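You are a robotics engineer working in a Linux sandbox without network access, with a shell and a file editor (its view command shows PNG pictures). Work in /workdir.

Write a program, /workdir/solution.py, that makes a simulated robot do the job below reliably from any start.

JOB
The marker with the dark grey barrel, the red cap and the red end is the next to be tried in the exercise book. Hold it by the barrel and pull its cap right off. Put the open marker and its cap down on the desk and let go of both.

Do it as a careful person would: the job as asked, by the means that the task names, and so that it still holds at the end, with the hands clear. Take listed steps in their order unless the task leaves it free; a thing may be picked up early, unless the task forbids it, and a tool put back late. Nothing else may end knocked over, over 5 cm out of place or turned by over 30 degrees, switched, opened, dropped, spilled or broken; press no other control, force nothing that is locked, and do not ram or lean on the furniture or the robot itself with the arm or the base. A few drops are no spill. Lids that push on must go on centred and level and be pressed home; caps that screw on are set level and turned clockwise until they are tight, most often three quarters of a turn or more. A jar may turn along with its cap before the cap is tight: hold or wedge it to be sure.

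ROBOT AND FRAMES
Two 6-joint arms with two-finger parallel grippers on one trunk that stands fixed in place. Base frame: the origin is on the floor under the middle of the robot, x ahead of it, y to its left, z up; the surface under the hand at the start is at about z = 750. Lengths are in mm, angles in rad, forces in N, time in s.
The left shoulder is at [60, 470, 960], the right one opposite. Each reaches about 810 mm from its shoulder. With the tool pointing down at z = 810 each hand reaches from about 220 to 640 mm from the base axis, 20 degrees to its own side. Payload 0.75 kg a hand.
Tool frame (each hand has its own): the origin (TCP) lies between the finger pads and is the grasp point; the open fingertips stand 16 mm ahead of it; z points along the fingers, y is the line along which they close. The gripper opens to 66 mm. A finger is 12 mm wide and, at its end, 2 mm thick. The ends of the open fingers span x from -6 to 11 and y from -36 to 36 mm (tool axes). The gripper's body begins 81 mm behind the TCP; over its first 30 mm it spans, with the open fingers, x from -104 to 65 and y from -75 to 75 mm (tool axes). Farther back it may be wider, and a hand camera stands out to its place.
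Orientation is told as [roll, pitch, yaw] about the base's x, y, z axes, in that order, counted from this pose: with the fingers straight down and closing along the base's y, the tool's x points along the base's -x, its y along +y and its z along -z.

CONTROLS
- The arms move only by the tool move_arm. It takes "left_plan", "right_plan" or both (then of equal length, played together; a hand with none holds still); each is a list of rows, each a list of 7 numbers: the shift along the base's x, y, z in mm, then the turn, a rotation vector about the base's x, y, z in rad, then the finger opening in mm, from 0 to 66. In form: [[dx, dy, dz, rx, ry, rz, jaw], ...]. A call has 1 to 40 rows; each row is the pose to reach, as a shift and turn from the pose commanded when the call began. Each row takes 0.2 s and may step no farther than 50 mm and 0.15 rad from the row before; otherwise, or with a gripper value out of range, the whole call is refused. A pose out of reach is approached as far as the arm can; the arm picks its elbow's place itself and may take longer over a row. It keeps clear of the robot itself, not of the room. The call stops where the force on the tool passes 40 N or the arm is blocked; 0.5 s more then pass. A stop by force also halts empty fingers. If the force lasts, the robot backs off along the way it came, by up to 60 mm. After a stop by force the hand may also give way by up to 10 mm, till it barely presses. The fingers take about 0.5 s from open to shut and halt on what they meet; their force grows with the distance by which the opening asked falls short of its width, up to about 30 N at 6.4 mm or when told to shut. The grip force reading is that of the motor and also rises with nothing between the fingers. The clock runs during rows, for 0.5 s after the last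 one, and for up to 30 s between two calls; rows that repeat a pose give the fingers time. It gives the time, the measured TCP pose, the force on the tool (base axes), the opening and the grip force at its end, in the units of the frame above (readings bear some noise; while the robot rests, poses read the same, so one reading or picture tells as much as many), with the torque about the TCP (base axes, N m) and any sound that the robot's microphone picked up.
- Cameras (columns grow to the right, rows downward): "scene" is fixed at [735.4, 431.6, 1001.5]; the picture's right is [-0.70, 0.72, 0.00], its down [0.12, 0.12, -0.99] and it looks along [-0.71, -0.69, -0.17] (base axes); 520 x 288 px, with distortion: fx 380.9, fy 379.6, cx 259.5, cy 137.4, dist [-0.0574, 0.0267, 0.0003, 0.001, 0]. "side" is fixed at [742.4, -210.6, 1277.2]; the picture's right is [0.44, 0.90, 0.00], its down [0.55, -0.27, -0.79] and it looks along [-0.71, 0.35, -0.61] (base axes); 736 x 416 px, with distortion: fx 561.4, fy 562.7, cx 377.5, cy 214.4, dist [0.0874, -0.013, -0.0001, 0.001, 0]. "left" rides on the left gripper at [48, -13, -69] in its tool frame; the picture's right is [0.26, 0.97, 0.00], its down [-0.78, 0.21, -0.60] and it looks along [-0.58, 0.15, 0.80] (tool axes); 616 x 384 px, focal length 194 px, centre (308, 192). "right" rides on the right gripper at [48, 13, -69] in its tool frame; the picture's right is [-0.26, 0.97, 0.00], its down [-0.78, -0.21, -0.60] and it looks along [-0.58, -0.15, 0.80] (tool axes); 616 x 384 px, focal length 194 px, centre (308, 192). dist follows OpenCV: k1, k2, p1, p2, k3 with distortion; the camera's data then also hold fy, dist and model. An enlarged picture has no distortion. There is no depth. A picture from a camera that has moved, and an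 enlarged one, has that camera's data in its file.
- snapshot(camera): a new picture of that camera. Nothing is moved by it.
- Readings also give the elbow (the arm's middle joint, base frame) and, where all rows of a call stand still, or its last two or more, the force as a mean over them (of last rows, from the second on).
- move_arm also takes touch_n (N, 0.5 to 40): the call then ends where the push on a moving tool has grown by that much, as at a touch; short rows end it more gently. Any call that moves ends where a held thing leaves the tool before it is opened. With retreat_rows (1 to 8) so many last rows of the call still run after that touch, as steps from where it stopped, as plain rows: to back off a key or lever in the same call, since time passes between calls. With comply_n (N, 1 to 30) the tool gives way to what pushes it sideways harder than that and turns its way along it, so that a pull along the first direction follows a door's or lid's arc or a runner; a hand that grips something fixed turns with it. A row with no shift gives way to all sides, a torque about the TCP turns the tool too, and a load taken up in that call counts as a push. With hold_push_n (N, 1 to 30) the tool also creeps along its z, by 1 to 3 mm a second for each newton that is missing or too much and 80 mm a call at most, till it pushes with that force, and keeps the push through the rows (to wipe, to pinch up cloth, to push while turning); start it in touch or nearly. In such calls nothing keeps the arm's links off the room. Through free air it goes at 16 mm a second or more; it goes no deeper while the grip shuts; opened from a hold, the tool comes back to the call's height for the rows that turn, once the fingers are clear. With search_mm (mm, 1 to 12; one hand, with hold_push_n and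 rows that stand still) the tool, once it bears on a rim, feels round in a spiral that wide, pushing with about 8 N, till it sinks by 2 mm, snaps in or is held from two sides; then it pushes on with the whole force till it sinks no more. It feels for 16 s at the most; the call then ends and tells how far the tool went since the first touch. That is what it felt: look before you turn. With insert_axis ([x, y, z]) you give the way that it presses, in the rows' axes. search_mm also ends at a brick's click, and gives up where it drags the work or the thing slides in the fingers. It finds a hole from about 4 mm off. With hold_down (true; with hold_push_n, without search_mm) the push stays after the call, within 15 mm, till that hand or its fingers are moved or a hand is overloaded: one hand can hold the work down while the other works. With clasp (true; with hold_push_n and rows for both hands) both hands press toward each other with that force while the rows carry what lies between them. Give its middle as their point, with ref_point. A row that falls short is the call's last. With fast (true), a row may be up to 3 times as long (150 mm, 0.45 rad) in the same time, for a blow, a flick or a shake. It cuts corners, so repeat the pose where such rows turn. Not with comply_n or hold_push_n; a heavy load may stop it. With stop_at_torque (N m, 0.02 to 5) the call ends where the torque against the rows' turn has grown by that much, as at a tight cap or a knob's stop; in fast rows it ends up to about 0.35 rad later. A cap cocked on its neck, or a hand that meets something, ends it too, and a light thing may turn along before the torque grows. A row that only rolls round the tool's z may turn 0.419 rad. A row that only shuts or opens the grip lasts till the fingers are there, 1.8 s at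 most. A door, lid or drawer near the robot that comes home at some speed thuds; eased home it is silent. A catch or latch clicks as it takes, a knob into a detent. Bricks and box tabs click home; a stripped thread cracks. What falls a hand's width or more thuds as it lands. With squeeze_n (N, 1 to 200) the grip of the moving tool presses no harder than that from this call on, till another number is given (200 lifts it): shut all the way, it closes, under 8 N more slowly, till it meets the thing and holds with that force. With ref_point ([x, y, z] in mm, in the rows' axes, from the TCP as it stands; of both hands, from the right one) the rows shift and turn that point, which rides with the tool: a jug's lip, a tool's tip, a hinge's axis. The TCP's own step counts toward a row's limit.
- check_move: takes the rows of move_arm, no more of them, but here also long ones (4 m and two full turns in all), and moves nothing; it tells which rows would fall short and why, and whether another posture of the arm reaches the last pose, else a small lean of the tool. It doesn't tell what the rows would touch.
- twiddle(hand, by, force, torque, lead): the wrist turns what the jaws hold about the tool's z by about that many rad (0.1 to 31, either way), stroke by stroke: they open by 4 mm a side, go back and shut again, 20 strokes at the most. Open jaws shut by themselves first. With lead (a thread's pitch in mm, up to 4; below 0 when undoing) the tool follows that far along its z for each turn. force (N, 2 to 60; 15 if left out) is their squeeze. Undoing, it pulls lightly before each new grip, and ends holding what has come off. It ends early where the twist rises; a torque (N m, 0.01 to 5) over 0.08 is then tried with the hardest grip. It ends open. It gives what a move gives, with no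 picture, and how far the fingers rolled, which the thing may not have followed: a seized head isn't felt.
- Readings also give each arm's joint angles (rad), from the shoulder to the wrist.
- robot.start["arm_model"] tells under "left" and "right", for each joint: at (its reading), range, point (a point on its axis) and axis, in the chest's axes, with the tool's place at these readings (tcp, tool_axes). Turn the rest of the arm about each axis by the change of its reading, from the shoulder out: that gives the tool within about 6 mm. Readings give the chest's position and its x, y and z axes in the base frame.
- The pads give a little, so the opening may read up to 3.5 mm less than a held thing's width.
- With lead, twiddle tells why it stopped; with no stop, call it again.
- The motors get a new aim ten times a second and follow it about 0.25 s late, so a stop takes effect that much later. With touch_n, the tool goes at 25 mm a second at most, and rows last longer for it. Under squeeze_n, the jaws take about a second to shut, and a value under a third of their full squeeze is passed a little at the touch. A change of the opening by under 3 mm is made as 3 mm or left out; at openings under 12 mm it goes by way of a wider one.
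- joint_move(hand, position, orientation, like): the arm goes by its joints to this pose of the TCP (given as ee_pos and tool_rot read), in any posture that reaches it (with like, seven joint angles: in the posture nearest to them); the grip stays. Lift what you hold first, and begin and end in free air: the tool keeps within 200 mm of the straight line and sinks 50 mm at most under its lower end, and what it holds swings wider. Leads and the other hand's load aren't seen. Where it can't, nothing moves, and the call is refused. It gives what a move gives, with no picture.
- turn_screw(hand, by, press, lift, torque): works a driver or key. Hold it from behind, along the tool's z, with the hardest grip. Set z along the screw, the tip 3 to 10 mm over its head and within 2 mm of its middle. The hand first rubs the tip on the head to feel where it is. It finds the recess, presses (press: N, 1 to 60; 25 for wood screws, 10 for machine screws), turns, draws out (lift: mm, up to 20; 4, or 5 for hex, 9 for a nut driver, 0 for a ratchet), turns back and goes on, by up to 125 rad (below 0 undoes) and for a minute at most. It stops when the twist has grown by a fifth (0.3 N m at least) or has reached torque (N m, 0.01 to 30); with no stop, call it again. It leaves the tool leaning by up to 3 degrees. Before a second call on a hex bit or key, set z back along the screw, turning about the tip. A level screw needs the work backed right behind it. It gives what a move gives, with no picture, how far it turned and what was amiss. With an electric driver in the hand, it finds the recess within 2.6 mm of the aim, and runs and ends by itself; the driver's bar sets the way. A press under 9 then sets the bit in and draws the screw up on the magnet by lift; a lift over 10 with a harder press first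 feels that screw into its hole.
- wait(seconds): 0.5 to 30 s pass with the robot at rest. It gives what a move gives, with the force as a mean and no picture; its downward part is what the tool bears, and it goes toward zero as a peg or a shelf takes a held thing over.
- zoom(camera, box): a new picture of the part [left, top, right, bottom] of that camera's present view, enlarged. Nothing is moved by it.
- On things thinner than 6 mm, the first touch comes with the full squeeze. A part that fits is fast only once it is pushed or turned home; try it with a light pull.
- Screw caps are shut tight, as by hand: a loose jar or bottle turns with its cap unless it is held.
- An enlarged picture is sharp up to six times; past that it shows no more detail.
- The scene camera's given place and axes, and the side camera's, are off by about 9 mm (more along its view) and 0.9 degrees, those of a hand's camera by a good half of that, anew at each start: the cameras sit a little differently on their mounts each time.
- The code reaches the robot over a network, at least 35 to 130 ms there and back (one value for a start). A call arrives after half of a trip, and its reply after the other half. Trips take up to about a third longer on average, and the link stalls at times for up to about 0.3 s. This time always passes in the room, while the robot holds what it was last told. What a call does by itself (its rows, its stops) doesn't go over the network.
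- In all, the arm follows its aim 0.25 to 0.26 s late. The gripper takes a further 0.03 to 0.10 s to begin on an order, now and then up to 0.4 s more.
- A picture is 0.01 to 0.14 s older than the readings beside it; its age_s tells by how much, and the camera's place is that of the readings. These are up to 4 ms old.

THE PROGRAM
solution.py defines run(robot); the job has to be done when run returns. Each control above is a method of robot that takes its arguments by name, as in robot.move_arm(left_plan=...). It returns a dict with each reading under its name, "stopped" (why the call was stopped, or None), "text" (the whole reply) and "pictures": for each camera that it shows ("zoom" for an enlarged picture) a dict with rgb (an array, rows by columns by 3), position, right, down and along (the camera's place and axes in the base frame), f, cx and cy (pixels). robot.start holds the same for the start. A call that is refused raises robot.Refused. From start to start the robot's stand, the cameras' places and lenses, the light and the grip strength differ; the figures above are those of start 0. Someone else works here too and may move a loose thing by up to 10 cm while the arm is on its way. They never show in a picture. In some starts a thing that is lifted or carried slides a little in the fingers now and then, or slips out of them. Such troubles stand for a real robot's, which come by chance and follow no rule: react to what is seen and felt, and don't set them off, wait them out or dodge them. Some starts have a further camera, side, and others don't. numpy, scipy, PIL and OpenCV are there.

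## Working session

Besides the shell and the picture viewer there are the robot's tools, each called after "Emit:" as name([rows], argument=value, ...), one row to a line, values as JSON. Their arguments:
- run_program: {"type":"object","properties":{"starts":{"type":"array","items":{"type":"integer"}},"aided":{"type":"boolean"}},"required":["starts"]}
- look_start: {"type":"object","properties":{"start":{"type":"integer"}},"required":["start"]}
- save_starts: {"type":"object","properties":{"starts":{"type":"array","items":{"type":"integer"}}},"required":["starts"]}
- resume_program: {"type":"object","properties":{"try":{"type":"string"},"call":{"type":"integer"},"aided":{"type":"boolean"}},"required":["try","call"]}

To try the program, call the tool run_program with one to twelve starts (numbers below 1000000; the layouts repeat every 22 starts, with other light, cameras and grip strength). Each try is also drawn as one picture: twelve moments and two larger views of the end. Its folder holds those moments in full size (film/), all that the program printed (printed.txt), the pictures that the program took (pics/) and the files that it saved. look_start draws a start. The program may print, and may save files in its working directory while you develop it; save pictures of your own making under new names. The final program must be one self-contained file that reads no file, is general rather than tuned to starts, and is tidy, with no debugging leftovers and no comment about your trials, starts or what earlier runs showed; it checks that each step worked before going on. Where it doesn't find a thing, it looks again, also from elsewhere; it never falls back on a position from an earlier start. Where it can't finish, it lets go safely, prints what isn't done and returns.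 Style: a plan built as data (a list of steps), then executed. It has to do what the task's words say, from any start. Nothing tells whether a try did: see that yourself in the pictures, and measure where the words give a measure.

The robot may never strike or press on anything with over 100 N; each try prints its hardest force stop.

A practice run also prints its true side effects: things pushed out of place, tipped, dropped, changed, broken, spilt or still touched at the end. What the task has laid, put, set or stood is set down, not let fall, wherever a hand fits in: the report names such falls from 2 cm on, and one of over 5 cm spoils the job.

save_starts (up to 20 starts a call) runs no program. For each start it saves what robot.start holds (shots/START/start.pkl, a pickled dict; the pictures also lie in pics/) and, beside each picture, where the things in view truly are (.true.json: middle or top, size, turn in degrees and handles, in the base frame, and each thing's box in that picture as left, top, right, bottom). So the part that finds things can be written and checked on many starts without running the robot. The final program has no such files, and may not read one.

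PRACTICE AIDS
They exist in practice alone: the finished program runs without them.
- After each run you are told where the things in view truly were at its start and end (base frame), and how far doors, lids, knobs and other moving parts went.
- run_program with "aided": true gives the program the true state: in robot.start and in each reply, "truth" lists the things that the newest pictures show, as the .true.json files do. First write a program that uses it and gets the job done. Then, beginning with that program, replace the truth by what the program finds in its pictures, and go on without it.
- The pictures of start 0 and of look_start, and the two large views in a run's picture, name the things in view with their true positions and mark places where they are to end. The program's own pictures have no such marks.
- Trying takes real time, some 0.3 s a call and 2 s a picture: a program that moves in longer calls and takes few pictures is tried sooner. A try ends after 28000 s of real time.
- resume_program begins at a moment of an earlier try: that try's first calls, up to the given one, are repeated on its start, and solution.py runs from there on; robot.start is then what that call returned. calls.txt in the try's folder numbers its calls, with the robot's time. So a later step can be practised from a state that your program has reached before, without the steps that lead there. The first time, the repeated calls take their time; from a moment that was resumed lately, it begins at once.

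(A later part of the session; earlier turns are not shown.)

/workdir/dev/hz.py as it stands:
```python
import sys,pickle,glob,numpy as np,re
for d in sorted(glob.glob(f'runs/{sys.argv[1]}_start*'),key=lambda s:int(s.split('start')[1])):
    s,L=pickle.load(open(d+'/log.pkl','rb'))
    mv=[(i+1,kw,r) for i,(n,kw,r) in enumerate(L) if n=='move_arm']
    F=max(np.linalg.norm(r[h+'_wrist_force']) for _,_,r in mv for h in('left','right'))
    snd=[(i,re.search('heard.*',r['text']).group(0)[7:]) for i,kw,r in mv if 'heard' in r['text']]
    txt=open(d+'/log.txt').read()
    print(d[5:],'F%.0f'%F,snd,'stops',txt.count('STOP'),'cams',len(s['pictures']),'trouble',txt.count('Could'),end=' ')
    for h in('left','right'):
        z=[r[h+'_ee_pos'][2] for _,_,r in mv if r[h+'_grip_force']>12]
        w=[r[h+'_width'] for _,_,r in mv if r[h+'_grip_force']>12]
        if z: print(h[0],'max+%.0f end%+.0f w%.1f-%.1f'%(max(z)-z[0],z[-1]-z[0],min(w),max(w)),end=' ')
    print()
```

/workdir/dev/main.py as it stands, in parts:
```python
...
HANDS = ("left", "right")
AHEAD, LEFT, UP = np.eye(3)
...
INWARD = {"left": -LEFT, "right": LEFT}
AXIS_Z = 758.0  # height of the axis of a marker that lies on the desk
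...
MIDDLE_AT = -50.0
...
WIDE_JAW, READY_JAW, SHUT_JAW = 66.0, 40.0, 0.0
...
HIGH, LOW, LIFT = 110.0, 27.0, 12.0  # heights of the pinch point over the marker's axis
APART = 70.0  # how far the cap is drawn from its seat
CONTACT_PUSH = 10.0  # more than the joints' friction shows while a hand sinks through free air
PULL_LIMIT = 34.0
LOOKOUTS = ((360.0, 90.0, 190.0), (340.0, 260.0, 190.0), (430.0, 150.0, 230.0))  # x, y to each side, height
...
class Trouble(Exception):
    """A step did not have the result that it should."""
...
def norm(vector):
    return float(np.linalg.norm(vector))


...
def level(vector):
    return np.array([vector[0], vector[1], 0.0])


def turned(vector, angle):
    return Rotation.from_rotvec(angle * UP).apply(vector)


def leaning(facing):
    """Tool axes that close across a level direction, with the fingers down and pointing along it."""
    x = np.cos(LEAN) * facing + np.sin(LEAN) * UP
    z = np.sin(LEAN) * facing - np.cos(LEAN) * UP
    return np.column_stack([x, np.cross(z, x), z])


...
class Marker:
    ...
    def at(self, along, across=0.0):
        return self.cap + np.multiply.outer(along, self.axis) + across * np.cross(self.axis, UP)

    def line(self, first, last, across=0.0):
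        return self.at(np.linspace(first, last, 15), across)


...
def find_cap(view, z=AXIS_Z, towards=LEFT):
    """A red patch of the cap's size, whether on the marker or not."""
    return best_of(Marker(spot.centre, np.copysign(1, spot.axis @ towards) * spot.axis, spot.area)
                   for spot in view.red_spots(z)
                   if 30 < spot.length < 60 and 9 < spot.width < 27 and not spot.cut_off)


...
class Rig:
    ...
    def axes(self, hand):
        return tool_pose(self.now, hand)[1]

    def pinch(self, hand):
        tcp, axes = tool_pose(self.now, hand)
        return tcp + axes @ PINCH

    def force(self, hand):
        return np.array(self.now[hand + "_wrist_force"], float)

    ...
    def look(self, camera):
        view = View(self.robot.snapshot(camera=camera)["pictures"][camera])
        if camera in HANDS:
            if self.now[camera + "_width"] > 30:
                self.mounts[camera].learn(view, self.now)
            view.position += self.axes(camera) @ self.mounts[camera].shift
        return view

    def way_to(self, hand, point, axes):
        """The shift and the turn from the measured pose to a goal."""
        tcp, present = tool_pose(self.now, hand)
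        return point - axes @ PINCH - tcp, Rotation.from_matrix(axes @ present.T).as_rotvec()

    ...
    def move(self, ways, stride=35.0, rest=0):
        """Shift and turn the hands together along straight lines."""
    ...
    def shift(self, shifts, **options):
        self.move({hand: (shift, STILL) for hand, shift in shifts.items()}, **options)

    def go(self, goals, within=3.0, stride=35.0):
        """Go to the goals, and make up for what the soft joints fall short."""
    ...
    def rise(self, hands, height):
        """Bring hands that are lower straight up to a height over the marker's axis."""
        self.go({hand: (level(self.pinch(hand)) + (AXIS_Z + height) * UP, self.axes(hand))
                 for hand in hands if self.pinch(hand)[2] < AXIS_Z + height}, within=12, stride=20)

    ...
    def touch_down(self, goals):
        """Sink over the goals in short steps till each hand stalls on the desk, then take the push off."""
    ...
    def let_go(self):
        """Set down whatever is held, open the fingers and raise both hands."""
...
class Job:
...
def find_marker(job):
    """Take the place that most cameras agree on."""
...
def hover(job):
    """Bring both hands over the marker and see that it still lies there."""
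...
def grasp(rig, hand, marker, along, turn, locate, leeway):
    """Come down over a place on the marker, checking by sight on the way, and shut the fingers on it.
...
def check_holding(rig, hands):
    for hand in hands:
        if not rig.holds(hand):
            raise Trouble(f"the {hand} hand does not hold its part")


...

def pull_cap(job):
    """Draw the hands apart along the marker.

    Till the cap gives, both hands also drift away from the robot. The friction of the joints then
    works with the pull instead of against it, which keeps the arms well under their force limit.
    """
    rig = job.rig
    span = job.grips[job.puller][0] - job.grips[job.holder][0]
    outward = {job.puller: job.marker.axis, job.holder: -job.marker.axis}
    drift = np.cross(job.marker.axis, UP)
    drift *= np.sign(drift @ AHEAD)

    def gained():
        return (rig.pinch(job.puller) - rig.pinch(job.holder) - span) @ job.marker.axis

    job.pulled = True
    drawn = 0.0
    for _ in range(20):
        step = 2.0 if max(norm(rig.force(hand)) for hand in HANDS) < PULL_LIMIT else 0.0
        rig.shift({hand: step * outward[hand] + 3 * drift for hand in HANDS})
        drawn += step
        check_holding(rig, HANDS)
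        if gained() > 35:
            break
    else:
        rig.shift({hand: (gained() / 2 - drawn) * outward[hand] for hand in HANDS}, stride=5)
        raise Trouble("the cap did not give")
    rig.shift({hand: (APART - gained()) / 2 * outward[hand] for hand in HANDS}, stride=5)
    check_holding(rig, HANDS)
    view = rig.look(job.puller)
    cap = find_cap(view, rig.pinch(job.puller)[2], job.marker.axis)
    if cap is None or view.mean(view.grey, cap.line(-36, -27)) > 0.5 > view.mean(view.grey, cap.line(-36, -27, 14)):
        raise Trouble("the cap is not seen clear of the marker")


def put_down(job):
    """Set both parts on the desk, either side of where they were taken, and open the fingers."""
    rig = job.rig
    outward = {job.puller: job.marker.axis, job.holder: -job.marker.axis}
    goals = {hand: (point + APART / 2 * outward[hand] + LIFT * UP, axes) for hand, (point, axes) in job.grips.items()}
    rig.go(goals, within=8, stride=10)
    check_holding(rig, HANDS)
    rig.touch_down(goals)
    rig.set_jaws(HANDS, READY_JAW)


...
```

Emit:
run_program(starts=[0,9,10,12,13,14,15,16])

```text
start 0: the program ran to its end; ended at 61 s after 86 calls; force stops 0; side effects: none; picture: runs/011_start0/film.png
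truly, at the start (base frame, mm): red permanent marker middle [388.0, 33.0, 758.0], turned -90.0 degrees; red permanent marker cap middle [395.0, 88.0, 759.0], turned -89.0 degrees; scale tare key middle [523.0, 335.0, 766.0], slid to -0.0 (shut 0.0, open 2.0); exercise book's left page middle [589.0, 99.0, 754.0], its own corners [[477.0, 154.0, 753.0], [494.0, 17.0, 752.0], [702.0, 44.0, 752.0], [685.0, 180.0, 756.0]], 100% lying open; exercise book's right page middle [607.0, -40.0, 754.0], its own corners [[494.0, 15.0, 752.0], [511.0, -121.0, 754.0], [720.0, -95.0, 753.0], [702.0, 42.0, 752.0]], 100% lying open; exercise book cover middle [590.0, 97.0, 752.0], turned to 0.0 degrees (shut 180.0, open 0.0); exercise book middle [607.0, -41.0, 752.0], turned -83.0 degrees; desk scale middle [606.0, 380.0, 759.0], turned -98.0 degrees
truly, at the end (base frame, mm): red permanent marker middle [391.0, 1.0, 757.0], turned 82.0 degrees; red permanent marker cap middle [402.0, 121.0, 758.0], turned -86.0 degrees; exercise book's left page middle [589.0, 99.0, 754.0], its own corners [[477.0, 154.0, 753.0], [494.0, 17.0, 752.0], [702.0, 44.0, 752.0], [685.0, 180.0, 756.0]], 100% lying open; exercise book cover middle [590.0, 97.0, 752.0], turned to 0.0 degrees (shut 180.0, open 0.0); exercise book's right page middle [607.0, -40.0, 754.0], its own corners [[494.0, 15.0, 752.0], [511.0, -121.0, 754.0], [720.0, -95.0, 753.0], [702.0, 42.0, 752.0]], 100% lying open; exercise book middle [607.0, -41.0, 752.0], turned -83.0 degrees; scale tare key middle [523.0, 335.0, 766.0], slid to -0.0 (shut 0.0, open 2.0); desk scale middle [606.0, 380.0, 759.0], turned -98.0 degrees; scale power key middle [538.0, 446.0, 766.0], slid to -0.0 (shut 0.0, open 2.0); game controller middle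 [712.0, -237.0, 768.0], turned -90.0 degrees
truly, parts that move: scale tare key slides from 0 (shut) to 2 (open) mm: -0 at the start, -0 to -0 on the way, -0 at the end; exercise book cover turns from 180 (shut) to 0 (open) degrees: 0 at the start, 0 to 0 on the way, 0 at the end; thumb stick turns from 0 (shut) to 20 (open) degrees: 0 at the start, 0 to 0 on the way, 0 at the end; scale power key slides from 0 (shut) to 2 (open) mm: -0 at the start, -0 to -0 on the way, -0 at the end
Done: the open marker and its cap lie on the desk.

start 9: the program ran to its end; ended at 65 s after 86 calls; force stops 0; side effects: none; picture: runs/011_start9/film.png
truly, at the start (base frame, mm): red permanent marker middle [388.0, 33.0, 758.0], turned -90.0 degrees; red permanent marker cap middle [395.0, 88.0, 759.0], turned -89.0 degrees; scale tare key middle [523.0, 335.0, 766.0], slid to -0.0 (shut 0.0, open 2.0); exercise book's right page middle [607.0, -40.0, 754.0], its own corners [[494.0, 15.0, 752.0], [511.0, -121.0, 754.0], [720.0, -95.0, 753.0], [702.0, 42.0, 752.0]], 100% lying open; exercise book middle [607.0, -41.0, 752.0], turned -83.0 degrees; exercise book's left page middle [589.0, 99.0, 754.0], its own corners [[477.0, 154.0, 753.0], [494.0, 17.0, 752.0], [702.0, 44.0, 752.0], [685.0, 180.0, 756.0]], 100% lying open; exercise book cover middle [590.0, 97.0, 752.0], turned to 0.0 degrees (shut 180.0, open 0.0); scale power key middle [538.0, 446.0, 766.0], slid to -0.0 (shut 0.0, open 2.0); desk scale middle [606.0, 380.0, 759.0], turned -98.0 degrees; game controller middle [712.0, -237.0, 768.0], turned -90.0 degrees; thumb stick middle [756.0, -224.0, 793.0], turned to 0.0 degrees (shut 0.0, open 20.0); charging pad middle [500.0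, -485.0, 754.0], turned -90.0 degrees
truly, at the end (base frame, mm): red permanent marker middle [390.0, 0.0, 758.0], turned 172.0 degrees; red permanent marker cap middle [398.0, 120.0, 758.0], turned -85.0 degrees; exercise book's left page middle [589.0, 99.0, 754.0], its own corners [[477.0, 154.0, 753.0], [494.0, 17.0, 752.0], [702.0, 44.0, 752.0], [685.0, 180.0, 756.0]], 100% lying open; exercise book cover middle [590.0, 97.0, 752.0], turned to 0.0 degrees (shut 180.0, open 0.0); exercise book's right page middle [607.0, -40.0, 754.0], its own corners [[494.0, 15.0, 752.0], [511.0, -121.0, 754.0], [720.0, -95.0, 753.0], [702.0, 42.0, 752.0]], 100% lying open; exercise book middle [607.0, -41.0, 752.0], turned -83.0 degrees; scale tare key middle [523.0, 335.0, 766.0], slid to -0.0 (shut 0.0, open 2.0); desk scale middle [606.0, 380.0, 759.0], turned -98.0 degrees; scale power key middle [538.0, 446.0, 766.0], slid to -0.0 (shut 0.0, open 2.0); game controller middle [712.0, -237.0, 768.0], turned -90.0 degrees
truly, parts that move: scale tare key slides from 0 (shut) to 2 (open) mm: -0 at the start, -0 to -0 on the way, -0 at the end; exercise book cover turns from 180 (shut) to 0 (open) degrees: 0 at the start, 0 to 0 on the way, 0 at the end; scale power key slides from 0 (shut) to 2 (open) mm: -0 at the start, -0 to -0 on the way, -0 at the end; thumb stick turns from 0 (shut) to 20 (open) degrees: 0 at the start, 0 to 0 on the way, 0 at the end
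Done: the open marker and its cap lie on the desk.

start 10: the program ran to its end; ended at 51 s after 70 calls; force stops 0; side effects: none; picture: runs/011_start10/film.png
truly, at the start (base frame, mm): red permanent marker middle [338.0, -17.0, 758.0], turned -90.0 degrees; red permanent marker cap middle [345.0, 38.0, 759.0], turned -89.0 degrees; exercise book's right page middle [557.0, -90.0, 754.0], its own corners [[444.0, -35.0, 752.0], [461.0, -171.0, 754.0], [670.0, -145.0, 753.0], [652.0, -8.0, 752.0]], 100% lying open; exercise book middle [557.0, -91.0, 752.0], turned -83.0 degrees; exercise book's left page middle [539.0, 49.0, 754.0], its own corners [[427.0, 104.0, 753.0], [444.0, -33.0, 752.0], [652.0, -6.0, 752.0], [635.0, 130.0, 756.0]], 100% lying open; exercise book cover middle [540.0, 47.0, 752.0], turned to 0.0 degrees (shut 180.0, open 0.0); game controller middle [662.0, -287.0, 768.0], turned -90.0 degrees; thumb stick middle [706.0, -274.0, 793.0], turned to 0.0 degrees (shut 0.0, open 20.0); charging pad middle [450.0, -535.0, 754.0], turned -90.0 degrees; desk scale middle [556.0, 330.0, 759.0], turned -98.0 degrees; blue big-tank marker middle [748.0, -82.0, 759.0], turned -76.0 degrees; charging pad lead middle [550.0, -579.0, 752.0]; blue big-tank marker cap middle [738.0, -30.0, 760.0], turned -76.0 degrees; blue refillable marker middle [780.0, -99.0, 765.0], turned -130.0 degrees; navy felt pen middle [762.0, -59.0, 755.0], turned -169.0 degrees; blue refillable marker cap middle [766.0, -49.0, 770.0], turned -130.0 degrees
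truly, at the end (base frame, mm): red permanent marker middle [337.0, -51.0, 757.0], turned 82.0 degrees; red permanent marker cap middle [352.0, 72.0, 758.0], turned -85.0 degrees; exercise book's left page middle [539.0, 49.0, 754.0], its own corners [[427.0, 104.0, 753.0], [444.0, -33.0, 752.0], [652.0, -6.0, 752.0], [635.0, 130.0, 756.0]], 100% lying open; exercise book cover middle [540.0, 47.0, 752.0], turned to 0.0 degrees (shut 180.0, open 0.0); exercise book's right page middle [557.0, -90.0, 754.0], its own corners [[444.0, -35.0, 752.0], [461.0, -171.0, 754.0], [670.0, -145.0, 753.0], [652.0, -8.0, 752.0]], 100% lying open; exercise book middle [557.0, -91.0, 752.0], turned -83.0 degrees; desk scale middle [556.0, 330.0, 759.0], turned -98.0 degrees; scale power key middle [488.0, 396.0, 766.0], slid to -0.0 (shut 0.0, open 2.0); game controller middle [662.0, -287.0, 768.0], turned -90.0 degrees; blue big-tank marker cap middle [738.0, -30.0, 760.0], turned -76.0 degrees; navy felt pen cap middle [753.0, -3.0, 755.0], turned -166.0 degrees; pink felt pen cap middle [761.0, 32.0, 755.0], turned 2.0 degrees; blue big-tank marker middle [748.0, -82.0, 759.0], turned -76.0 degrees
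truly, parts that move: exercise book cover turns from 180 (shut) to 0 (open) degrees: 0 at the start, 0 to 0 on the way, 0 at the end; thumb stick turns from 0 (shut) to 20 (open) degrees: 0 at the start, 0 to 0 on the way, 0 at the end; scale tare key slides from 0 (shut) to 2 (open) mm: -0 at the start, -0 to -0 on the way, -0 at the end; scale power key slides from 0 (shut) to 2 (open) mm: -0 at the start, -0 to -0 on the way, -0 at the end
Done: the open marker and its cap lie on the desk.

start 12: the program ran to its end; ended at 55 s after 78 calls; force stops 0; side effects: none; picture: runs/011_start12/film.png
truly, at the start (base frame, mm): red permanent marker middle [338.0, -17.0, 758.0], turned -90.0 degrees; red permanent marker cap middle [345.0, 38.0, 759.0], turned -89.0 degrees; exercise book's right page middle [557.0, -90.0, 754.0], its own corners [[444.0, -35.0, 752.0], [461.0, -171.0, 754.0], [670.0, -145.0, 753.0], [652.0, -8.0, 752.0]], 100% lying open; exercise book middle [557.0, -91.0, 752.0], turned -83.0 degrees; exercise book's left page middle [539.0, 49.0, 754.0], its own corners [[427.0, 104.0, 753.0], [444.0, -33.0, 752.0], [652.0, -6.0, 752.0], [635.0, 130.0, 756.0]], 100% lying open; exercise book cover middle [540.0, 47.0, 752.0], turned to 0.0 degrees (shut 180.0, open 0.0); game controller middle [662.0, -287.0, 768.0], turned -90.0 degrees; desk scale middle [556.0, 330.0, 759.0], turned -98.0 degrees; charging pad middle [450.0, -535.0, 754.0], turned -90.0 degrees
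truly, at the end (base frame, mm): red permanent marker middle [333.0, -51.0, 757.0], turned 81.0 degrees; red permanent marker cap middle [352.0, 73.0, 758.0], turned -87.0 degrees; exercise book's left page middle [539.0, 49.0, 754.0], its own corners [[427.0, 104.0, 753.0], [444.0, -33.0, 752.0], [652.0, -6.0, 752.0], [635.0, 130.0, 756.0]], 100% lying open; exercise book cover middle [540.0, 47.0, 752.0], turned to 0.0 degrees (shut 180.0, open 0.0); exercise book's right page middle [557.0, -90.0, 754.0], its own corners [[444.0, -35.0, 752.0], [461.0, -171.0, 754.0], [670.0, -145.0, 753.0], [652.0, -8.0, 752.0]], 100% lying open; exercise book middle [557.0, -91.0, 752.0], turned -83.0 degrees; scale tare key middle [473.0, 285.0, 766.0], slid to -0.0 (shut 0.0, open 2.0); desk scale middle [556.0, 330.0, 759.0], turned -98.0 degrees; game controller middle [662.0, -287.0, 768.0], turned -90.0 degrees; thumb stick middle [706.0, -274.0, 793.0], turned to 0.0 degrees (shut 0.0, open 20.0)
truly, parts that move: exercise book cover turns from 180 (shut) to 0 (open) degrees: 0 at the start, 0 to 0 on the way, 0 at the end; scale tare key slides from 0 (shut) to 2 (open) mm: -0 at the start, -0 to -0 on the way, -0 at the end; thumb stick turns from 0 (shut) to 20 (open) degrees: 0 at the start, 0 to 0 on the way, 0 at the end
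Done: the open marker and its cap lie on the desk.

start 13: the program ran to its end; ended at 59 s after 75 calls; force stops 0; side effects: none; picture: runs/011_start13/film.png
truly, at the start (base frame, mm): red permanent marker middle [338.0, 33.0, 758.0], turned -90.0 degrees; red permanent marker cap middle [345.0, 88.0, 759.0], turned -89.0 degrees; scale tare key middle [473.0, 335.0, 766.0], slid to -0.0 (shut 0.0, open 2.0); exercise book's left page middle [539.0, 99.0, 754.0], its own corners [[427.0, 154.0, 753.0], [444.0, 17.0, 752.0], [652.0, 44.0, 752.0], [635.0, 180.0, 756.0]], 100% lying open; exercise book cover middle [540.0, 97.0, 752.0], turned to 0.0 degrees (shut 180.0, open 0.0); desk scale middle [556.0, 380.0, 759.0], turned -98.0 degrees; exercise book's right page middle [557.0, -40.0, 754.0], its own corners [[444.0, 15.0, 752.0], [461.0, -121.0, 754.0], [670.0, -95.0, 753.0], [652.0, 42.0, 752.0]], 100% lying open; exercise book middle [557.0, -41.0, 752.0], turned -83.0 degrees; scale power key middle [488.0, 446.0, 766.0], slid to -0.0 (shut 0.0, open 2.0); black gel pen cap middle [723.0, 292.0, 756.0], turned -61.0 degrees; clear gel pen cap middle [733.0, 311.0, 756.0], turned 101.0 degrees; game controller middle [662.0, -237.0, 768.0], turned -90.0 degrees
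truly, at the end (base frame, mm): red permanent marker middle [334.0, 1.0, 757.0], turned 82.0 degrees; red permanent marker cap middle [337.0, 126.0, 758.0], turned 173.0 degrees; exercise book's left page middle [539.0, 99.0, 754.0], its own corners [[427.0, 154.0, 753.0], [444.0, 17.0, 752.0], [652.0, 44.0, 752.0], [635.0, 180.0, 756.0]], 100% lying open; exercise book cover middle [540.0, 97.0, 752.0], turned to 0.0 degrees (shut 180.0, open 0.0); exercise book's right page middle [557.0, -40.0, 754.0], its own corners [[444.0, 15.0, 752.0], [461.0, -121.0, 754.0], [670.0, -95.0, 753.0], [652.0, 42.0, 752.0]], 100% lying open; exercise book middle [557.0, -41.0, 752.0], turned -83.0 degrees; scale tare key middle [473.0, 335.0, 766.0], slid to -0.0 (shut 0.0, open 2.0); desk scale middle [556.0, 380.0, 759.0], turned -98.0 degrees; scale power key middle [488.0, 446.0, 766.0], slid to -0.0 (shut 0.0, open 2.0); blue big-tank marker cap middle [738.0, 20.0, 760.0], turned -76.0 degrees; black gel pen cap middle [723.0, 292.0, 756.0], turned -61.0 degrees; game controller middle [662.0, -237.0, 768.0], turned -90.0 degrees; navy felt pen cap middle [753.0, 47.0, 755.0], turned -166.0 degrees; thumb stick middle [706.0, -224.0, 793.0], turned to 0.0 degrees (shut 0.0, open 20.0); clear gel pen cap middle [733.0, 311.0, 756.0], turned 101.0 degrees
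truly, parts that move: scale tare key slides from 0 (shut) to 2 (open) mm: -0 at the start, -0 to -0 on the way, -0 at the end; exercise book cover turns from 180 (shut) to 0 (open) degrees: 0 at the start, 0 to 0 on the way, 0 at the end; scale power key slides from 0 (shut) to 2 (open) mm: -0 at the start, -0 to -0 on the way, -0 at the end; thumb stick turns from 0 (shut) to 20 (open) degrees: 0 at the start, 0 to 0 on the way, 0 at the end
Done: the open marker and its cap lie on the desk.

start 14: the program ran to its end; ended at 54 s after 73 calls; force stops 0; side effects: none; picture: runs/011_start14/film.png
truly, at the start (base frame, mm): red permanent marker middle [338.0, -17.0, 758.0], turned -90.0 degrees; red permanent marker cap middle [345.0, 38.0, 759.0], turned -89.0 degrees; scale tare key middle [473.0, 285.0, 766.0], slid to -0.0 (shut 0.0, open 2.0); exercise book's left page middle [539.0, 49.0, 754.0], its own corners [[427.0, 104.0, 753.0], [444.0, -33.0, 752.0], [652.0, -6.0, 752.0], [635.0, 130.0, 756.0]], 100% lying open; exercise book cover middle [540.0, 47.0, 752.0], turned to 0.0 degrees (shut 180.0, open 0.0); desk scale middle [556.0, 330.0, 759.0], turned -98.0 degrees; scale power key middle [488.0, 396.0, 766.0], slid to -0.0 (shut 0.0, open 2.0); exercise book middle [557.0, -91.0, 752.0], turned -83.0 degrees; exercise book's right page middle [557.0, -90.0, 754.0], its own corners [[444.0, -35.0, 752.0], [461.0, -171.0, 754.0], [670.0, -145.0, 753.0], [652.0, -8.0, 752.0]], 100% lying open; black gel pen cap middle [723.0, 242.0, 756.0], turned -61.0 degrees; clear gel pen cap middle [733.0, 261.0, 756.0], turned 101.0 degrees; blue big-tank marker cap middle [738.0, -30.0, 760.0], turned -76.0 degrees; pink felt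 pen cap middle [761.0, 32.0, 755.0], turned 2.0 degrees; navy felt pen cap middle [753.0, -3.0, 755.0], turned -166.0 degrees; black gel pen cap middle [783.0, 211.0, 756.0], turned 34.0 degrees; sky blue art marker cap middle [779.0, 30.0, 758.0], turned -105.0 degrees
truly, at the end (base frame, mm): red permanent marker middle [330.0, -49.0, 758.0], turned -7.0 degrees; red permanent marker cap middle [335.0, 75.0, 758.0], turned 173.0 degrees; exercise book's left page middle [539.0, 49.0, 754.0], its own corners [[427.0, 104.0, 753.0], [444.0, -33.0, 752.0], [652.0, -6.0, 752.0], [635.0, 130.0, 756.0]], 100% lying open; exercise book cover middle [540.0, 47.0, 752.0], turned to 0.0 degrees (shut 180.0, open 0.0); exercise book's right page middle [557.0, -90.0, 754.0], its own corners [[444.0, -35.0, 752.0], [461.0, -171.0, 754.0], [670.0, -145.0, 753.0], [652.0, -8.0, 752.0]], 100% lying open; exercise book middle [557.0, -91.0, 752.0], turned -83.0 degrees; scale tare key middle [473.0, 285.0, 766.0], slid to -0.0 (shut 0.0, open 2.0); desk scale middle [556.0, 330.0, 759.0], turned -98.0 degrees; game controller middle [662.0, -287.0, 768.0], turned -90.0 degrees; thumb stick middle [706.0, -274.0, 793.0], turned to 0.0 degrees (shut 0.0, open 20.0); blue big-tank marker middle [748.0, -82.0, 759.0], turned -76.0 degrees; clear gel pen cap middle [733.0, 261.0, 756.0], turned 101.0 degrees
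truly, parts that move: scale tare key slides from 0 (shut) to 2 (open) mm: -0 at the start, -0 to -0 on the way, -0 at the end; exercise book cover turns from 180 (shut) to 0 (open) degrees: 0 at the start, 0 to 0 on the way, 0 at the end; scale power key slides from 0 (shut) to 2 (open) mm: -0 at the start, -0 to -0 on the way, -0 at the end; thumb stick turns from 0 (shut) to 20 (open) degrees: 0 at the start, 0 to 0 on the way, 0 at the end
Done: the open marker and its cap lie on the desk.

start 15: the program ran to its end; ended at 52 s after 73 calls; force stops 0; side effects: none; picture: runs/011_start15/film.png
truly, at the start (base frame, mm): red permanent marker middle [338.0, 33.0, 758.0], turned -90.0 degrees; red permanent marker cap middle [345.0, 88.0, 759.0], turned -89.0 degrees; scale tare key middle [473.0, 335.0, 766.0], slid to -0.0 (shut 0.0, open 2.0); exercise book's left page middle [539.0, 99.0, 754.0], its own corners [[427.0, 154.0, 753.0], [444.0, 17.0, 752.0], [652.0, 44.0, 752.0], [635.0, 180.0, 756.0]], 100% lying open; exercise book cover middle [540.0, 97.0, 752.0], turned to 0.0 degrees (shut 180.0, open 0.0); desk scale middle [556.0, 380.0, 759.0], turned -98.0 degrees; exercise book's right page middle [557.0, -40.0, 754.0], its own corners [[444.0, 16.0, 752.0], [461.0, -121.0, 754.0], [670.0, -95.0, 753.0], [652.0, 42.0, 752.0]], 100% lying open; exercise book middle [557.0, -41.0, 752.0], turned -83.0 degrees; black gel pen cap middle [723.0, 293.0, 756.0], turned -61.0 degrees; clear gel pen cap middle [733.0, 311.0, 756.0], turned 101.0 degrees
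truly, at the end (base frame, mm): red permanent marker middle [340.0, -1.0, 757.0], turned 82.0 degrees; red permanent marker cap middle [338.0, 123.0, 758.0], turned 173.0 degrees; exercise book's left page middle [539.0, 99.0, 754.0], its own corners [[427.0, 154.0, 753.0], [444.0, 17.0, 752.0], [652.0, 44.0, 752.0], [635.0, 180.0, 756.0]], 100% lying open; exercise book cover middle [540.0, 97.0, 752.0], turned to 0.0 degrees (shut 180.0, open 0.0); exercise book's right page middle [557.0, -40.0, 754.0], its own corners [[444.0, 16.0, 752.0], [461.0, -121.0, 754.0], [670.0, -95.0, 753.0], [652.0, 42.0, 752.0]], 100% lying open; exercise book middle [557.0, -41.0, 752.0], turned -83.0 degrees; scale tare key middle [473.0, 335.0, 766.0], slid to -0.0 (shut 0.0, open 2.0); desk scale middle [556.0, 380.0, 759.0], turned -98.0 degrees; blue big-tank marker cap middle [738.0, 20.0, 760.0], turned -76.0 degrees; game controller middle [662.0, -237.0, 768.0], turned -90.0 degrees; thumb stick middle [706.0, -224.0, 793.0], turned to 0.0 degrees (shut 0.0, open 20.0); blue big-tank marker middle [748.0, -32.0, 759.0], turned -76.0 degrees
truly, parts that move: scale tare key slides from 0 (shut) to 2 (open) mm: -0 at the start, -0 to -0 on the way, -0 at the end; exercise book cover turns from 180 (shut) to 0 (open) degrees: 0 at the start, 0 to 0 on the way, 0 at the end; thumb stick turns from 0 (shut) to 20 (open) degrees: 0 at the start, 0 to 0 on the way, 0 at the end; scale power key slides from 0 (shut) to 2 (open) mm: -0 at the start, -0 to -0 on the way, -0 at the end
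Done: the open marker and its cap lie on the desk.

start 16: the program ran to its end; ended at 56 s after 78 calls; force stops 0; side effects: none; picture: runs/011_start16/film.png
truly, at the start (base frame, mm): red permanent marker middle [338.0, -17.0, 758.0], turned -90.0 degrees; red permanent marker cap middle [345.0, 38.0, 759.0], turned -89.0 degrees; exercise book's right page middle [557.0, -90.0, 754.0], its own corners [[444.0, -35.0, 752.0], [461.0, -171.0, 754.0], [670.0, -145.0, 753.0], [652.0, -8.0, 752.0]], 100% lying open; exercise book middle [557.0, -91.0, 752.0], turned -83.0 degrees; game controller middle [662.0, -287.0, 768.0], turned -90.0 degrees; thumb stick middle [706.0, -274.0, 793.0], turned to 0.0 degrees (shut 0.0, open 20.0); scale tare key middle [473.0, 285.0, 766.0], slid to -0.0 (shut 0.0, open 2.0); exercise book's left page middle [539.0, 49.0, 754.0], its own corners [[427.0, 104.0, 753.0], [444.0, -33.0, 752.0], [652.0, -6.0, 752.0], [635.0, 130.0, 756.0]], 100% lying open; exercise book cover middle [540.0, 47.0, 752.0], turned to 0.0 degrees (shut 180.0, open 0.0); charging pad middle [450.0, -535.0, 754.0], turned -90.0 degrees; blue big-tank marker middle [748.0, -82.0, 759.0], turned -76.0 degrees; charging pad lead middle [550.0, -579.0, 752.0]; desk scale middle [556.0, 330.0, 759.0], turned -98.0 degrees; blue refillable marker middle [780.0, -99.0, 765.0], turned -130.0 degrees; binder clip lever middle [771.0, -409.0, 759.0], turned to -0.0 degrees (shut 0.0, open 27.0); blue big-tank marker cap middle [738.0, -30.0, 760.0], turned -76.0 degrees
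truly, at the end (base frame, mm): red permanent marker middle [333.0, -49.0, 758.0], turned -7.0 degrees; red permanent marker cap middle [350.0, 71.0, 758.0], turned -86.0 degrees; exercise book's left page middle [539.0, 49.0, 754.0], its own corners [[427.0, 104.0, 753.0], [444.0, -33.0, 752.0], [652.0, -6.0, 752.0], [635.0, 130.0, 756.0]], 100% lying open; exercise book cover middle [540.0, 47.0, 752.0], turned to 0.0 degrees (shut 180.0, open 0.0); exercise book's right page middle [557.0, -90.0, 754.0], its own corners [[444.0, -35.0, 752.0], [461.0, -171.0, 754.0], [670.0, -145.0, 753.0], [652.0, -8.0, 752.0]], 100% lying open; exercise book middle [557.0, -91.0, 752.0], turned -83.0 degrees; desk scale middle [556.0, 330.0, 759.0], turned -98.0 degrees; scale power key middle [488.0, 396.0, 766.0], slid to -0.0 (shut 0.0, open 2.0); blue big-tank marker cap middle [738.0, -30.0, 760.0], turned -76.0 degrees; game controller middle [662.0, -287.0, 768.0], turned -90.0 degrees; thumb stick middle [706.0, -274.0, 793.0], turned to 0.0 degrees (shut 0.0, open 20.0); blue big-tank marker middle [748.0, -82.0, 759.0], turned -76.0 degrees
truly, parts that move: thumb stick turns from 0 (shut) to 20 (open) degrees: 0 at the start, 0 to 0 on the way, 0 at the end; scale tare key slides from 0 (shut) to 2 (open) mm: -0 at the start, -0 to -0 on the way, -0 at the end; exercise book cover turns from 180 (shut) to 0 (open) degrees: 0 at the start, 0 to 0 on the way, 0 at the end; binder clip lever turns from 0 (shut) to 27 (open) degrees: -0 at the start, -0 to -0 on the way, -0 at the end; scale power key slides from 0 (shut) to 2 (open) mm: -0 at the start, -0 to -0 on the way, -0 at the end
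Done: the open marker and its cap lie on the desk.
```

```bash
cd /workdir && python dev/hz.py 011
```

```text
011_start0 F24 [(61, 'pop')] stops 0 cams 4 trouble 0 l max+20 end+0 w14.3-14.3 r max+16 end-0 w13.3-13.6 
011_start9 F23 [(65, 'pop')] stops 0 cams 4 trouble 0 l max+24 end+0 w14.3-14.3 r max+21 end+0 w13.4-13.4 
011_start10 F34 [(47, 'pop')] stops 0 cams 4 trouble 0 l max+17 end-0 w14.4-14.4 r max+16 end+0 w13.4-13.4 
011_start12 F28 [(56, 'pop')] stops 0 cams 4 trouble 0 l max+25 end+0 w14.5-14.5 r max+24 end+0 w13.3-13.6 
011_start13 F34 [(54, 'pop')] stops 0 cams 4 trouble 0 l max+20 end+1 w14.5-14.7 r max+18 end-0 w13.6-13.6 
011_start14 F29 [(52, 'pop')] stops 0 cams 4 trouble 0 l max+21 end+0 w14.2-14.2 r max+19 end-0 w13.5-13.5 
011_start15 F33 [(52, 'pop')] stops 0 cams 4 trouble 0 l max+22 end+1 w14.4-14.4 r max+21 end+0 w13.3-13.3 
011_start16 F25 [(57, 'pop')] stops 0 cams 4 trouble 0 l max+23 end-0 w14.4-14.6 r max+21 end-0 w13.5-13.5 
```

```bash
cd /workdir && for s in 9 10 13; do echo == $s; sed -n '/## lift/,/## put both/p' runs/011_start$s/log.txt | cut -c1-190; done
```

```text
== 9
## lift the marker
52 t37.3 |l d[0.  0.  8.4] p[397.8  93.1 768.1] F[-2  0 -3] w14.3/33 |r d[0.  0.  8.4] p[383.    4.3 763.5] F[-3  0 -1] w13.4/33
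53 t38.1 |l d[0.  0.  8.3] p[393.3  92.7 768.4] F[  2  -5 -10] w14.3/33 |r d[0.  0.  8.5] p[379.1   3.7 764.1] F[-1  1 -6] w13.4/33
54 t38.9 |l d[0.  0.  8.1] p[392.3  93.  774.8] F[ -1  -5 -11] w14.3/33 |r d[0.  0.  8.1] p[377.8   4.1 770. ] F[ 3  8 -7] w13.4/34
## pull the cap off
55 t39.7 |l d[3.  1.9 0. ] p[392.5  92.5 775.9] F[ -3  -4 -11] w14.3/33 |r d[ 3.  -2.1 -0. ] p[378.2   3.9 770.9] F[ 2  8 -6] w13.4/33
56 t40.5 |l d[3.  1.9 0. ] p[394.2  92.5 777.6] F[ -4  -6 -10] w14.3/33 |r d[ 3.  -2.1 -0. ] p[379.9   3.7 772.2] F[ 0  9 -7] w13.4/33
57 t41.3 |l d[3.  1.9 0. ] p[396.8  91.9 779.5] F[-5 -8 -8] w14.3/33 |r d[ 3.  -2.1 -0. ] p[382.2   3.2 774. ] F[-2  9 -6] w13.4/33
58 t42.1 |l d[3.  1.9 0. ] p[398.9  91.6 781.4] F[-4 -8 -8] w14.3/33 |r d[ 3.  -2.1 -0. ] p[384.7   2.7 775.6] F[-2 10 -4] w13.4/33
59 t42.9 |l d[3.  1.9 0. ] p[401.1  91.3 783. ] F[-6 -8 -6] w14.3/32 |r d[ 3.  -2.1 -0. ] p[386.9   2.5 777.1] F[-2 11 -4] w13.4/33
60 t43.7 |l d[3.  1.9 0. ] p[403.2  91.3 785.2] F[-8 -9 -6] w14.3/33 |r d[ 3.  -2.1 -0. ] p[389.2   2.2 778.5] F[-1 14 -5] w13.4/33
61 t44.5 |l d[3.  1.9 0. ] p[405.4  91.2 786.6] F[ -8 -12  -6] w14.3/33 |r d[ 3.  -2.1 -0. ] p[391.5   2.1 779.9] F[-2 13 -4] w13.4/33
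62 t45.3 |l d[3.  1.9 0. ] p[407.6  91.3 788.4] F[ -9 -10  -5] w14.3/33 |r d[ 3.  -2.1 -0. ] p[393.7   1.9 781.3] F[ 0 17 -3] w13.4/33
63 t46.0 |l d[3.  1.9 0. ] p[409.8  91.  790.2] F[-10 -12  -5] w14.3/33 |r d[ 3.  -2.1 -0. ] p[395.6   1.5 782.7] F[-1 18 -4] w13.4/33
64 t46.9 |l d[3.  1.9 0. ] p[412.3  90.7 792.4] F[-12 -13  -3] w14.3/33 |r d[ 3.  -2.1 -0. ] p[398.1   1.  784.7] F[-2 17 -2] w13.4/33
65 t47.6 |l d[3.  1.9 0. ] p[430.7 112.6 791.4] F[-8  5  1] w14.3/33 |r d[ 3.  -2.1 -0. ] p[416.7 -18.9 782.4] F[ 5  6 -1] w13.4/33 SOUND ['heard: pop']
66 t48.9 |l d[ 0.3 13.7  0. ] p[430.3 126.2 784.3] F[11 -7 -3] w14.3/33 |r d[ -0.3 -13.7  -0. ] p[411.9 -36.1 767.1] F[15 16 -7] w13.4/33
67 snapshot {'camera': 'left'} []
## put both parts down
== 10
## lift the marker
39 t26.6 |l d[0.  0.  8.4] p[343.4  42.  765.6] F[-4  6 -1] w14.4/28 |r d[0.  0.  8.4] p[334.5 -43.3 766.9] F[ 0  1 -5] w13.4/28
40 t27.3 |l d[0.  0.  8.3] p[339.1  41.4 766.9] F[ 1 -4 -7] w14.4/28 |r d[0.  0.  8.3] p[330.8 -44.2 768.8] F[ 2  6 -9] w13.4/28
41 t28.2 |l d[0.  0.  7.4] p[338.5  41.4 773. ] F[ 0 -4 -8] w14.4/28 |r d[0. 0. 7.] p[330.1 -44.2 775.1] F[-2  3 -9] w13.4/28
## pull the cap off
42 t29.0 |l d[ 3.2  1.7 -0. ] p[339.7  41.1 774.4] F[-3 -4 -6] w14.4/28 |r d[ 2.8 -2.3  0. ] p[330.9 -44.3 776.4] F[ 0  6 -8] w13.4/28
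43 t29.7 |l d[ 3.2  1.7 -0. ] p[341.6  41.  776.1] F[-3 -7 -7] w14.4/29 |r d[ 2.8 -2.3  0. ] p[333.2 -44.7 778. ] F[ 0 11 -8] w13.4/28
44 t30.5 |l d[ 3.2  1.7 -0. ] p[343.   40.2 777.2] F[-4 -9 -6] w14.4/28 |r d[ 2.8 -2.3  0. ] p[335.1 -45.1 779.2] F[-1  9 -9] w13.4/28
45 t31.4 |l d[ 3.2  1.7 -0. ] p[345.7  40.5 779.2] F[-5 -9 -6] w14.4/28 |r d[ 2.8 -2.3  0. ] p[337.5 -45.5 780.6] F[-1 11 -7] w13.4/28
46 t32.1 |l d[ 3.2  1.7 -0. ] p[347.8  40.  780.8] F[-5 -9 -5] w14.4/28 |r d[ 2.8 -2.3  0. ] p[339.7 -46.1 782.1] F[ 3 17 -7] w13.4/28
47 t32.9 |l d[ 3.2  1.7 -0. ] p[360.7  50.8 780.6] F[ 1 -2 -2] w14.4/28 |r d[ 2.8 -2.3  0. ] p[350.6 -56.1 781.6] F[ 7  9 -6] w13.4/28 SOUND ['heard: pop']
48 t33.7 |l d[ 3.2  1.7 -0. ] p[363.3  53.6 780.7] F[-6  5 -1] w14.4/28 |r d[ 2.8 -2.3  0. ] p[352.9 -58.6 781.5] F[ 3  5 -5] w13.4/28
49 t34.5 |l d[ 3.2  1.7 -0. ] p[366.3  55.8 781.6] F[-8  8  0] w14.4/28 |r d[ 2.8 -2.3  0. ] p[356.1 -61.7 781.7] F[ 3  5 -5] w13.4/28
50 t35.3 |l d[ 3.2  1.7 -0. ] p[369.   57.6 782.1] F[-9  8  0] w14.4/29 |r d[ 2.8 -2.3  0. ] p[358.5 -63.7 781.4] F[ 3  6 -4] w13.4/28
51 t36.6 |l d[ 1.5 17.  -0. ] p[369.9  74.4 772. ] F[ 11 -13  -7] w14.4/28 |r d[ -1.5 -17.    0. ] p[355.3 -82.1 775.4] F[11 12 -7] w13.4/28
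52 snapshot {'camera': 'left'} []
## put both parts down
== 13
## lift the marker
44 t33.1 |l d[0.  0.  8.4] p[352.8 100.2 770.6] F[-4  2 -3] w14.7/21 |r d[0.  0.  8.4] p[333.1  12.  769.4] F[-1  0  0] w13.6/21
45 t33.9 |l d[0.  0.  8.3] p[348.4  99.9 770.9] F[-2 -3 -9] w14.7/21 |r d[0.  0.  8.3] p[328.9  12.1 769.4] F[ 0  5 -7] w13.6/21
46 t34.8 |l d[0.  0.  8.1] p[348.   99.7 777.6] F[  0  -6 -12] w14.7/21 |r d[0.  0.  8.4] p[328.7  11.7 776. ] F[-1  4 -7] w13.6/21
## pull the cap off
47 t35.6 |l d[ 3.3  1.5 -0. ] p[348.3  99.6 778.7] F[-5 -3 -9] w14.7/21 |r d[ 2.6 -2.5  0. ] p[328.8  11.7 777. ] F[ 6 15 -6] w13.6/21
48 t36.5 |l d[ 3.3  1.5 -0. ] p[350.3  99.  780.6] F[ -5  -5 -10] w14.7/21 |r d[ 2.6 -2.5  0. ] p[330.9  10.9 778.6] F[ 7 20 -8] w13.6/21
49 t37.3 |l d[ 3.3  1.5 -0. ] p[352.7  98.3 782.2] F[-6 -7 -6] w14.7/21 |r d[ 2.6 -2.5  0. ] p[333.   10.3 780.1] F[ 8 20 -6] w13.6/21
50 t38.1 |l d[ 3.3  1.5 -0. ] p[355.6  97.9 784.2] F[-7 -7 -8] w14.7/21 |r d[ 2.6 -2.5  0. ] p[335.7   9.5 781.5] F[10 26 -6] w13.6/21
51 t39.0 |l d[ 3.3  1.5 -0. ] p[358.2  97.  786.5] F[-8 -8 -6] w14.7/21 |r d[ 2.6 -2.5  0. ] p[338.    8.6 783.6] F[11 27 -5] w13.6/21
52 t39.8 |l d[ 3.3  1.5 -0. ] p[360.7  96.4 788.3] F[-9 -9 -4] w14.6/21 |r d[ 2.6 -2.5  0. ] p[340.5   7.9 785.6] F[13 29 -7] w13.6/21
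53 t40.7 |l d[ 3.3  1.5 -0. ] p[363.2  95.3 790.4] F[-10 -12  -4] w14.6/21 |r d[ 2.6 -2.5  0. ] p[342.6   7.1 787.1] F[13 31 -5] w13.6/21
54 t41.5 |l d[ 3.3  1.5 -0. ] p[378.  110.8 789.7] F[-8  6  0] w14.6/21 |r d[ 2.6 -2.5  0. ] p[351.4  -7.3 782.4] F[ 5 10 -4] w13.6/21 SOUND ['heard: pop']
55 t42.4 |l d[ 3.3  1.5 -0. ] p[380.5 112.6 790.4] F[-11   8   0] w14.6/21 |r d[ 2.6 -2.5  0. ] p[354.3 -10.2 781.7] F[ 7 11 -3] w13.6/22
56 t43.8 |l d[ 2.8 17.2 -0. ] p[385.4 129.6 784.6] F[ 10 -10  -6] w14.5/21 |r d[ -2.8 -17.2   0. ] p[348.7 -30.1 772.7] F[11 16 -8] w13.6/21
57 snapshot {'camera': 'left'} []
## put both parts down
```

```bash
cd /workdir && python - <<'E'
p='dev/main.py'
s=open(p).read()
a=s.index('def pull_cap(job):'); b=s.index('def put_down(job):')
s=s[:a]+'''def pull_cap(job):
    """Draw the hands apart along the marker.

    Till the cap gives, both hands also drift away from the robot, and the hand that reads less
    pull takes the longer step. Both keep the joints' friction from adding to the pull, so that
    the arms stay under their force limit.
    """
    rig = job.rig
    span = job.grips[job.puller][0] - job.grips[job.holder][0]
    outward = {job.puller: job.marker.axis, job.holder: -job.marker.axis}
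    drift = np.cross(job.marker.axis, UP)
    drift *= np.sign(drift @ AHEAD)

    def gained():
        return (rig.pinch(job.puller) - rig.pinch(job.holder) - span) @ job.marker.axis

    job.pulled = True
    drawn = 0.0
    for _ in range(20):
        pulls = {hand: -rig.force(hand) @ outward[hand] for hand in HANDS}
        mean = np.mean(list(pulls.values()))
        step = 2.0 if mean < PULL_LIMIT else 0.0
        rig.shift({hand: (step + np.clip(0.25 * (mean - pulls[hand]), -2.5, 2.5)) * outward[hand] + 3 * drift
                   for hand in HANDS})
        drawn += step
        check_holding(rig, HANDS)
        if gained() > 35:
            break
    else:
        rig.shift({hand: (gained() / 2 - drawn) * outward[hand] for hand in HANDS}, stride=5)
        raise Trouble("the cap did not give")
    rig.shift({hand: (APART - gained()) / 2 * outward[hand] for hand in HANDS}, stride=5)
    check_holding(rig, HANDS)
    view = rig.look(job.puller)
    cap = find_cap(view, rig.pinch(job.puller)[2], job.marker.axis)
    if cap is None or view.mean(view.grey, cap.line(-36, -27)) > 0.5 > view.mean(view.grey, cap.line(-36, -27, 14)):
        raise Trouble("the cap is not seen clear of the marker")


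'''+s[b:]
s=s.replace("PULL_LIMIT = 34.0","PULL_LIMIT = 32.0")
open(p,'w').write(s)
E
cat > dev/mkh.py <<'E'
# usage: mkh.py start:x,y,az[,push] ...   -> solution.py with a harness that first re-lays the marker
import sys,pickle
T={}
for a in sys.argv[1:]:
    n,v=a.split(':')
    s=pickle.load(open(f'shots/{n}/start.pkl','rb'))
    T[tuple(s['left_ee_pos'])]=tuple(map(float,v.split(',')))
H='''

SCEN = %r
def _before(spy):
    key = min(SCEN, key=lambda k: norm(np.array(k) - spy.start["left_ee_pos"]))
    x, y, az, *push = SCEN[key]
    job = Job(spy); rig = job.rig
    home = {h: (rig.pinch(h), rig.axes(h)) for h in HANDS}
    find_marker(job); hover(job)
    m = job.marker; mid = m.at(MIDDLE_AT)
    place = np.array([x, y, AXIS_Z])
    if push:
        rig.go({"left": home["left"]}, within=20)
        ax = leaning(-AHEAD)
        rig.jaw["right"] = 60.0
        rig.go({"right": (mid + 30 * AHEAD + HIGH * UP, ax)}, within=5)
        rig.go({"right": (mid + 30 * AHEAD + LOW * UP, ax)})
        rig.touch_down({"right": (mid + 30 * AHEAD, ax)})
        z = rig.pinch("right")[2] + 3
        rig.shift({"right": 14 * UP})
        for xx in np.arange(mid[0] + 20, x + 8, -8):
            rig.move({"right": rig.way_to("right", np.array([xx, mid[1], z]), ax)}, stride=3)
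        rig.rise(["right"], HIGH)
    else:
        a = np.radians(az)
        want = np.array([np.cos(a), np.sin(a), 0])
        stages = [want]
        if az > 225 or az < -5: stages = [np.array([-1., 0, 0]), want]
        for k, w in enumerate(stages):
            if k:
                find_marker(job); m = job.marker; mid = m.at(MIDDLE_AT)
            hand, turn = ("right", 0) if 60 <= az <= 225 or (len(stages) == 2 and k == 0) else ("left", np.pi if k == 0 else 0)
            other = "left" if hand == "right" else "right"
            rig.go({other: (home[other][0] - 200 * INWARD[other], home[other][1])}, within=20)
            rig.go({hand: (mid + HIGH * UP, leaning(turned(m.axis, turn)))}, within=10)
            grasp(rig, hand, m, MIDDLE_AT, turn, locate_barrel, 15)
            c = rig.pinch(hand)[2] + 22
            rig.go({hand: (level(rig.pinch(hand)) + c * UP, rig.axes(hand))}, within=6, stride=10)
            rig.go({hand: (level(place) + c * UP, leaning(turned(w, turn)))}, within=5, stride=20)
            rig.let_go()
    rig.jaw.update({h: WIDE_JAW for h in HANDS})
    rig.go(home, within=20)
    type(spy).start = dict(rig.now, pictures=spy.start["pictures"])
    print("! harness over", round(rig.now["time"]), SCEN[key])
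''' % T
open('solution.py','w').write(open('dev/main.py').read()+H+open('dev/wrap.py').read())
E
python dev/mkh.py 1:240,0,83,1 2:350,30,45 4:340,30,135 5:330,0,180 6:340,0,263 13:410,-40,83 && python -c "import solution"
```

```text
(no output)
```

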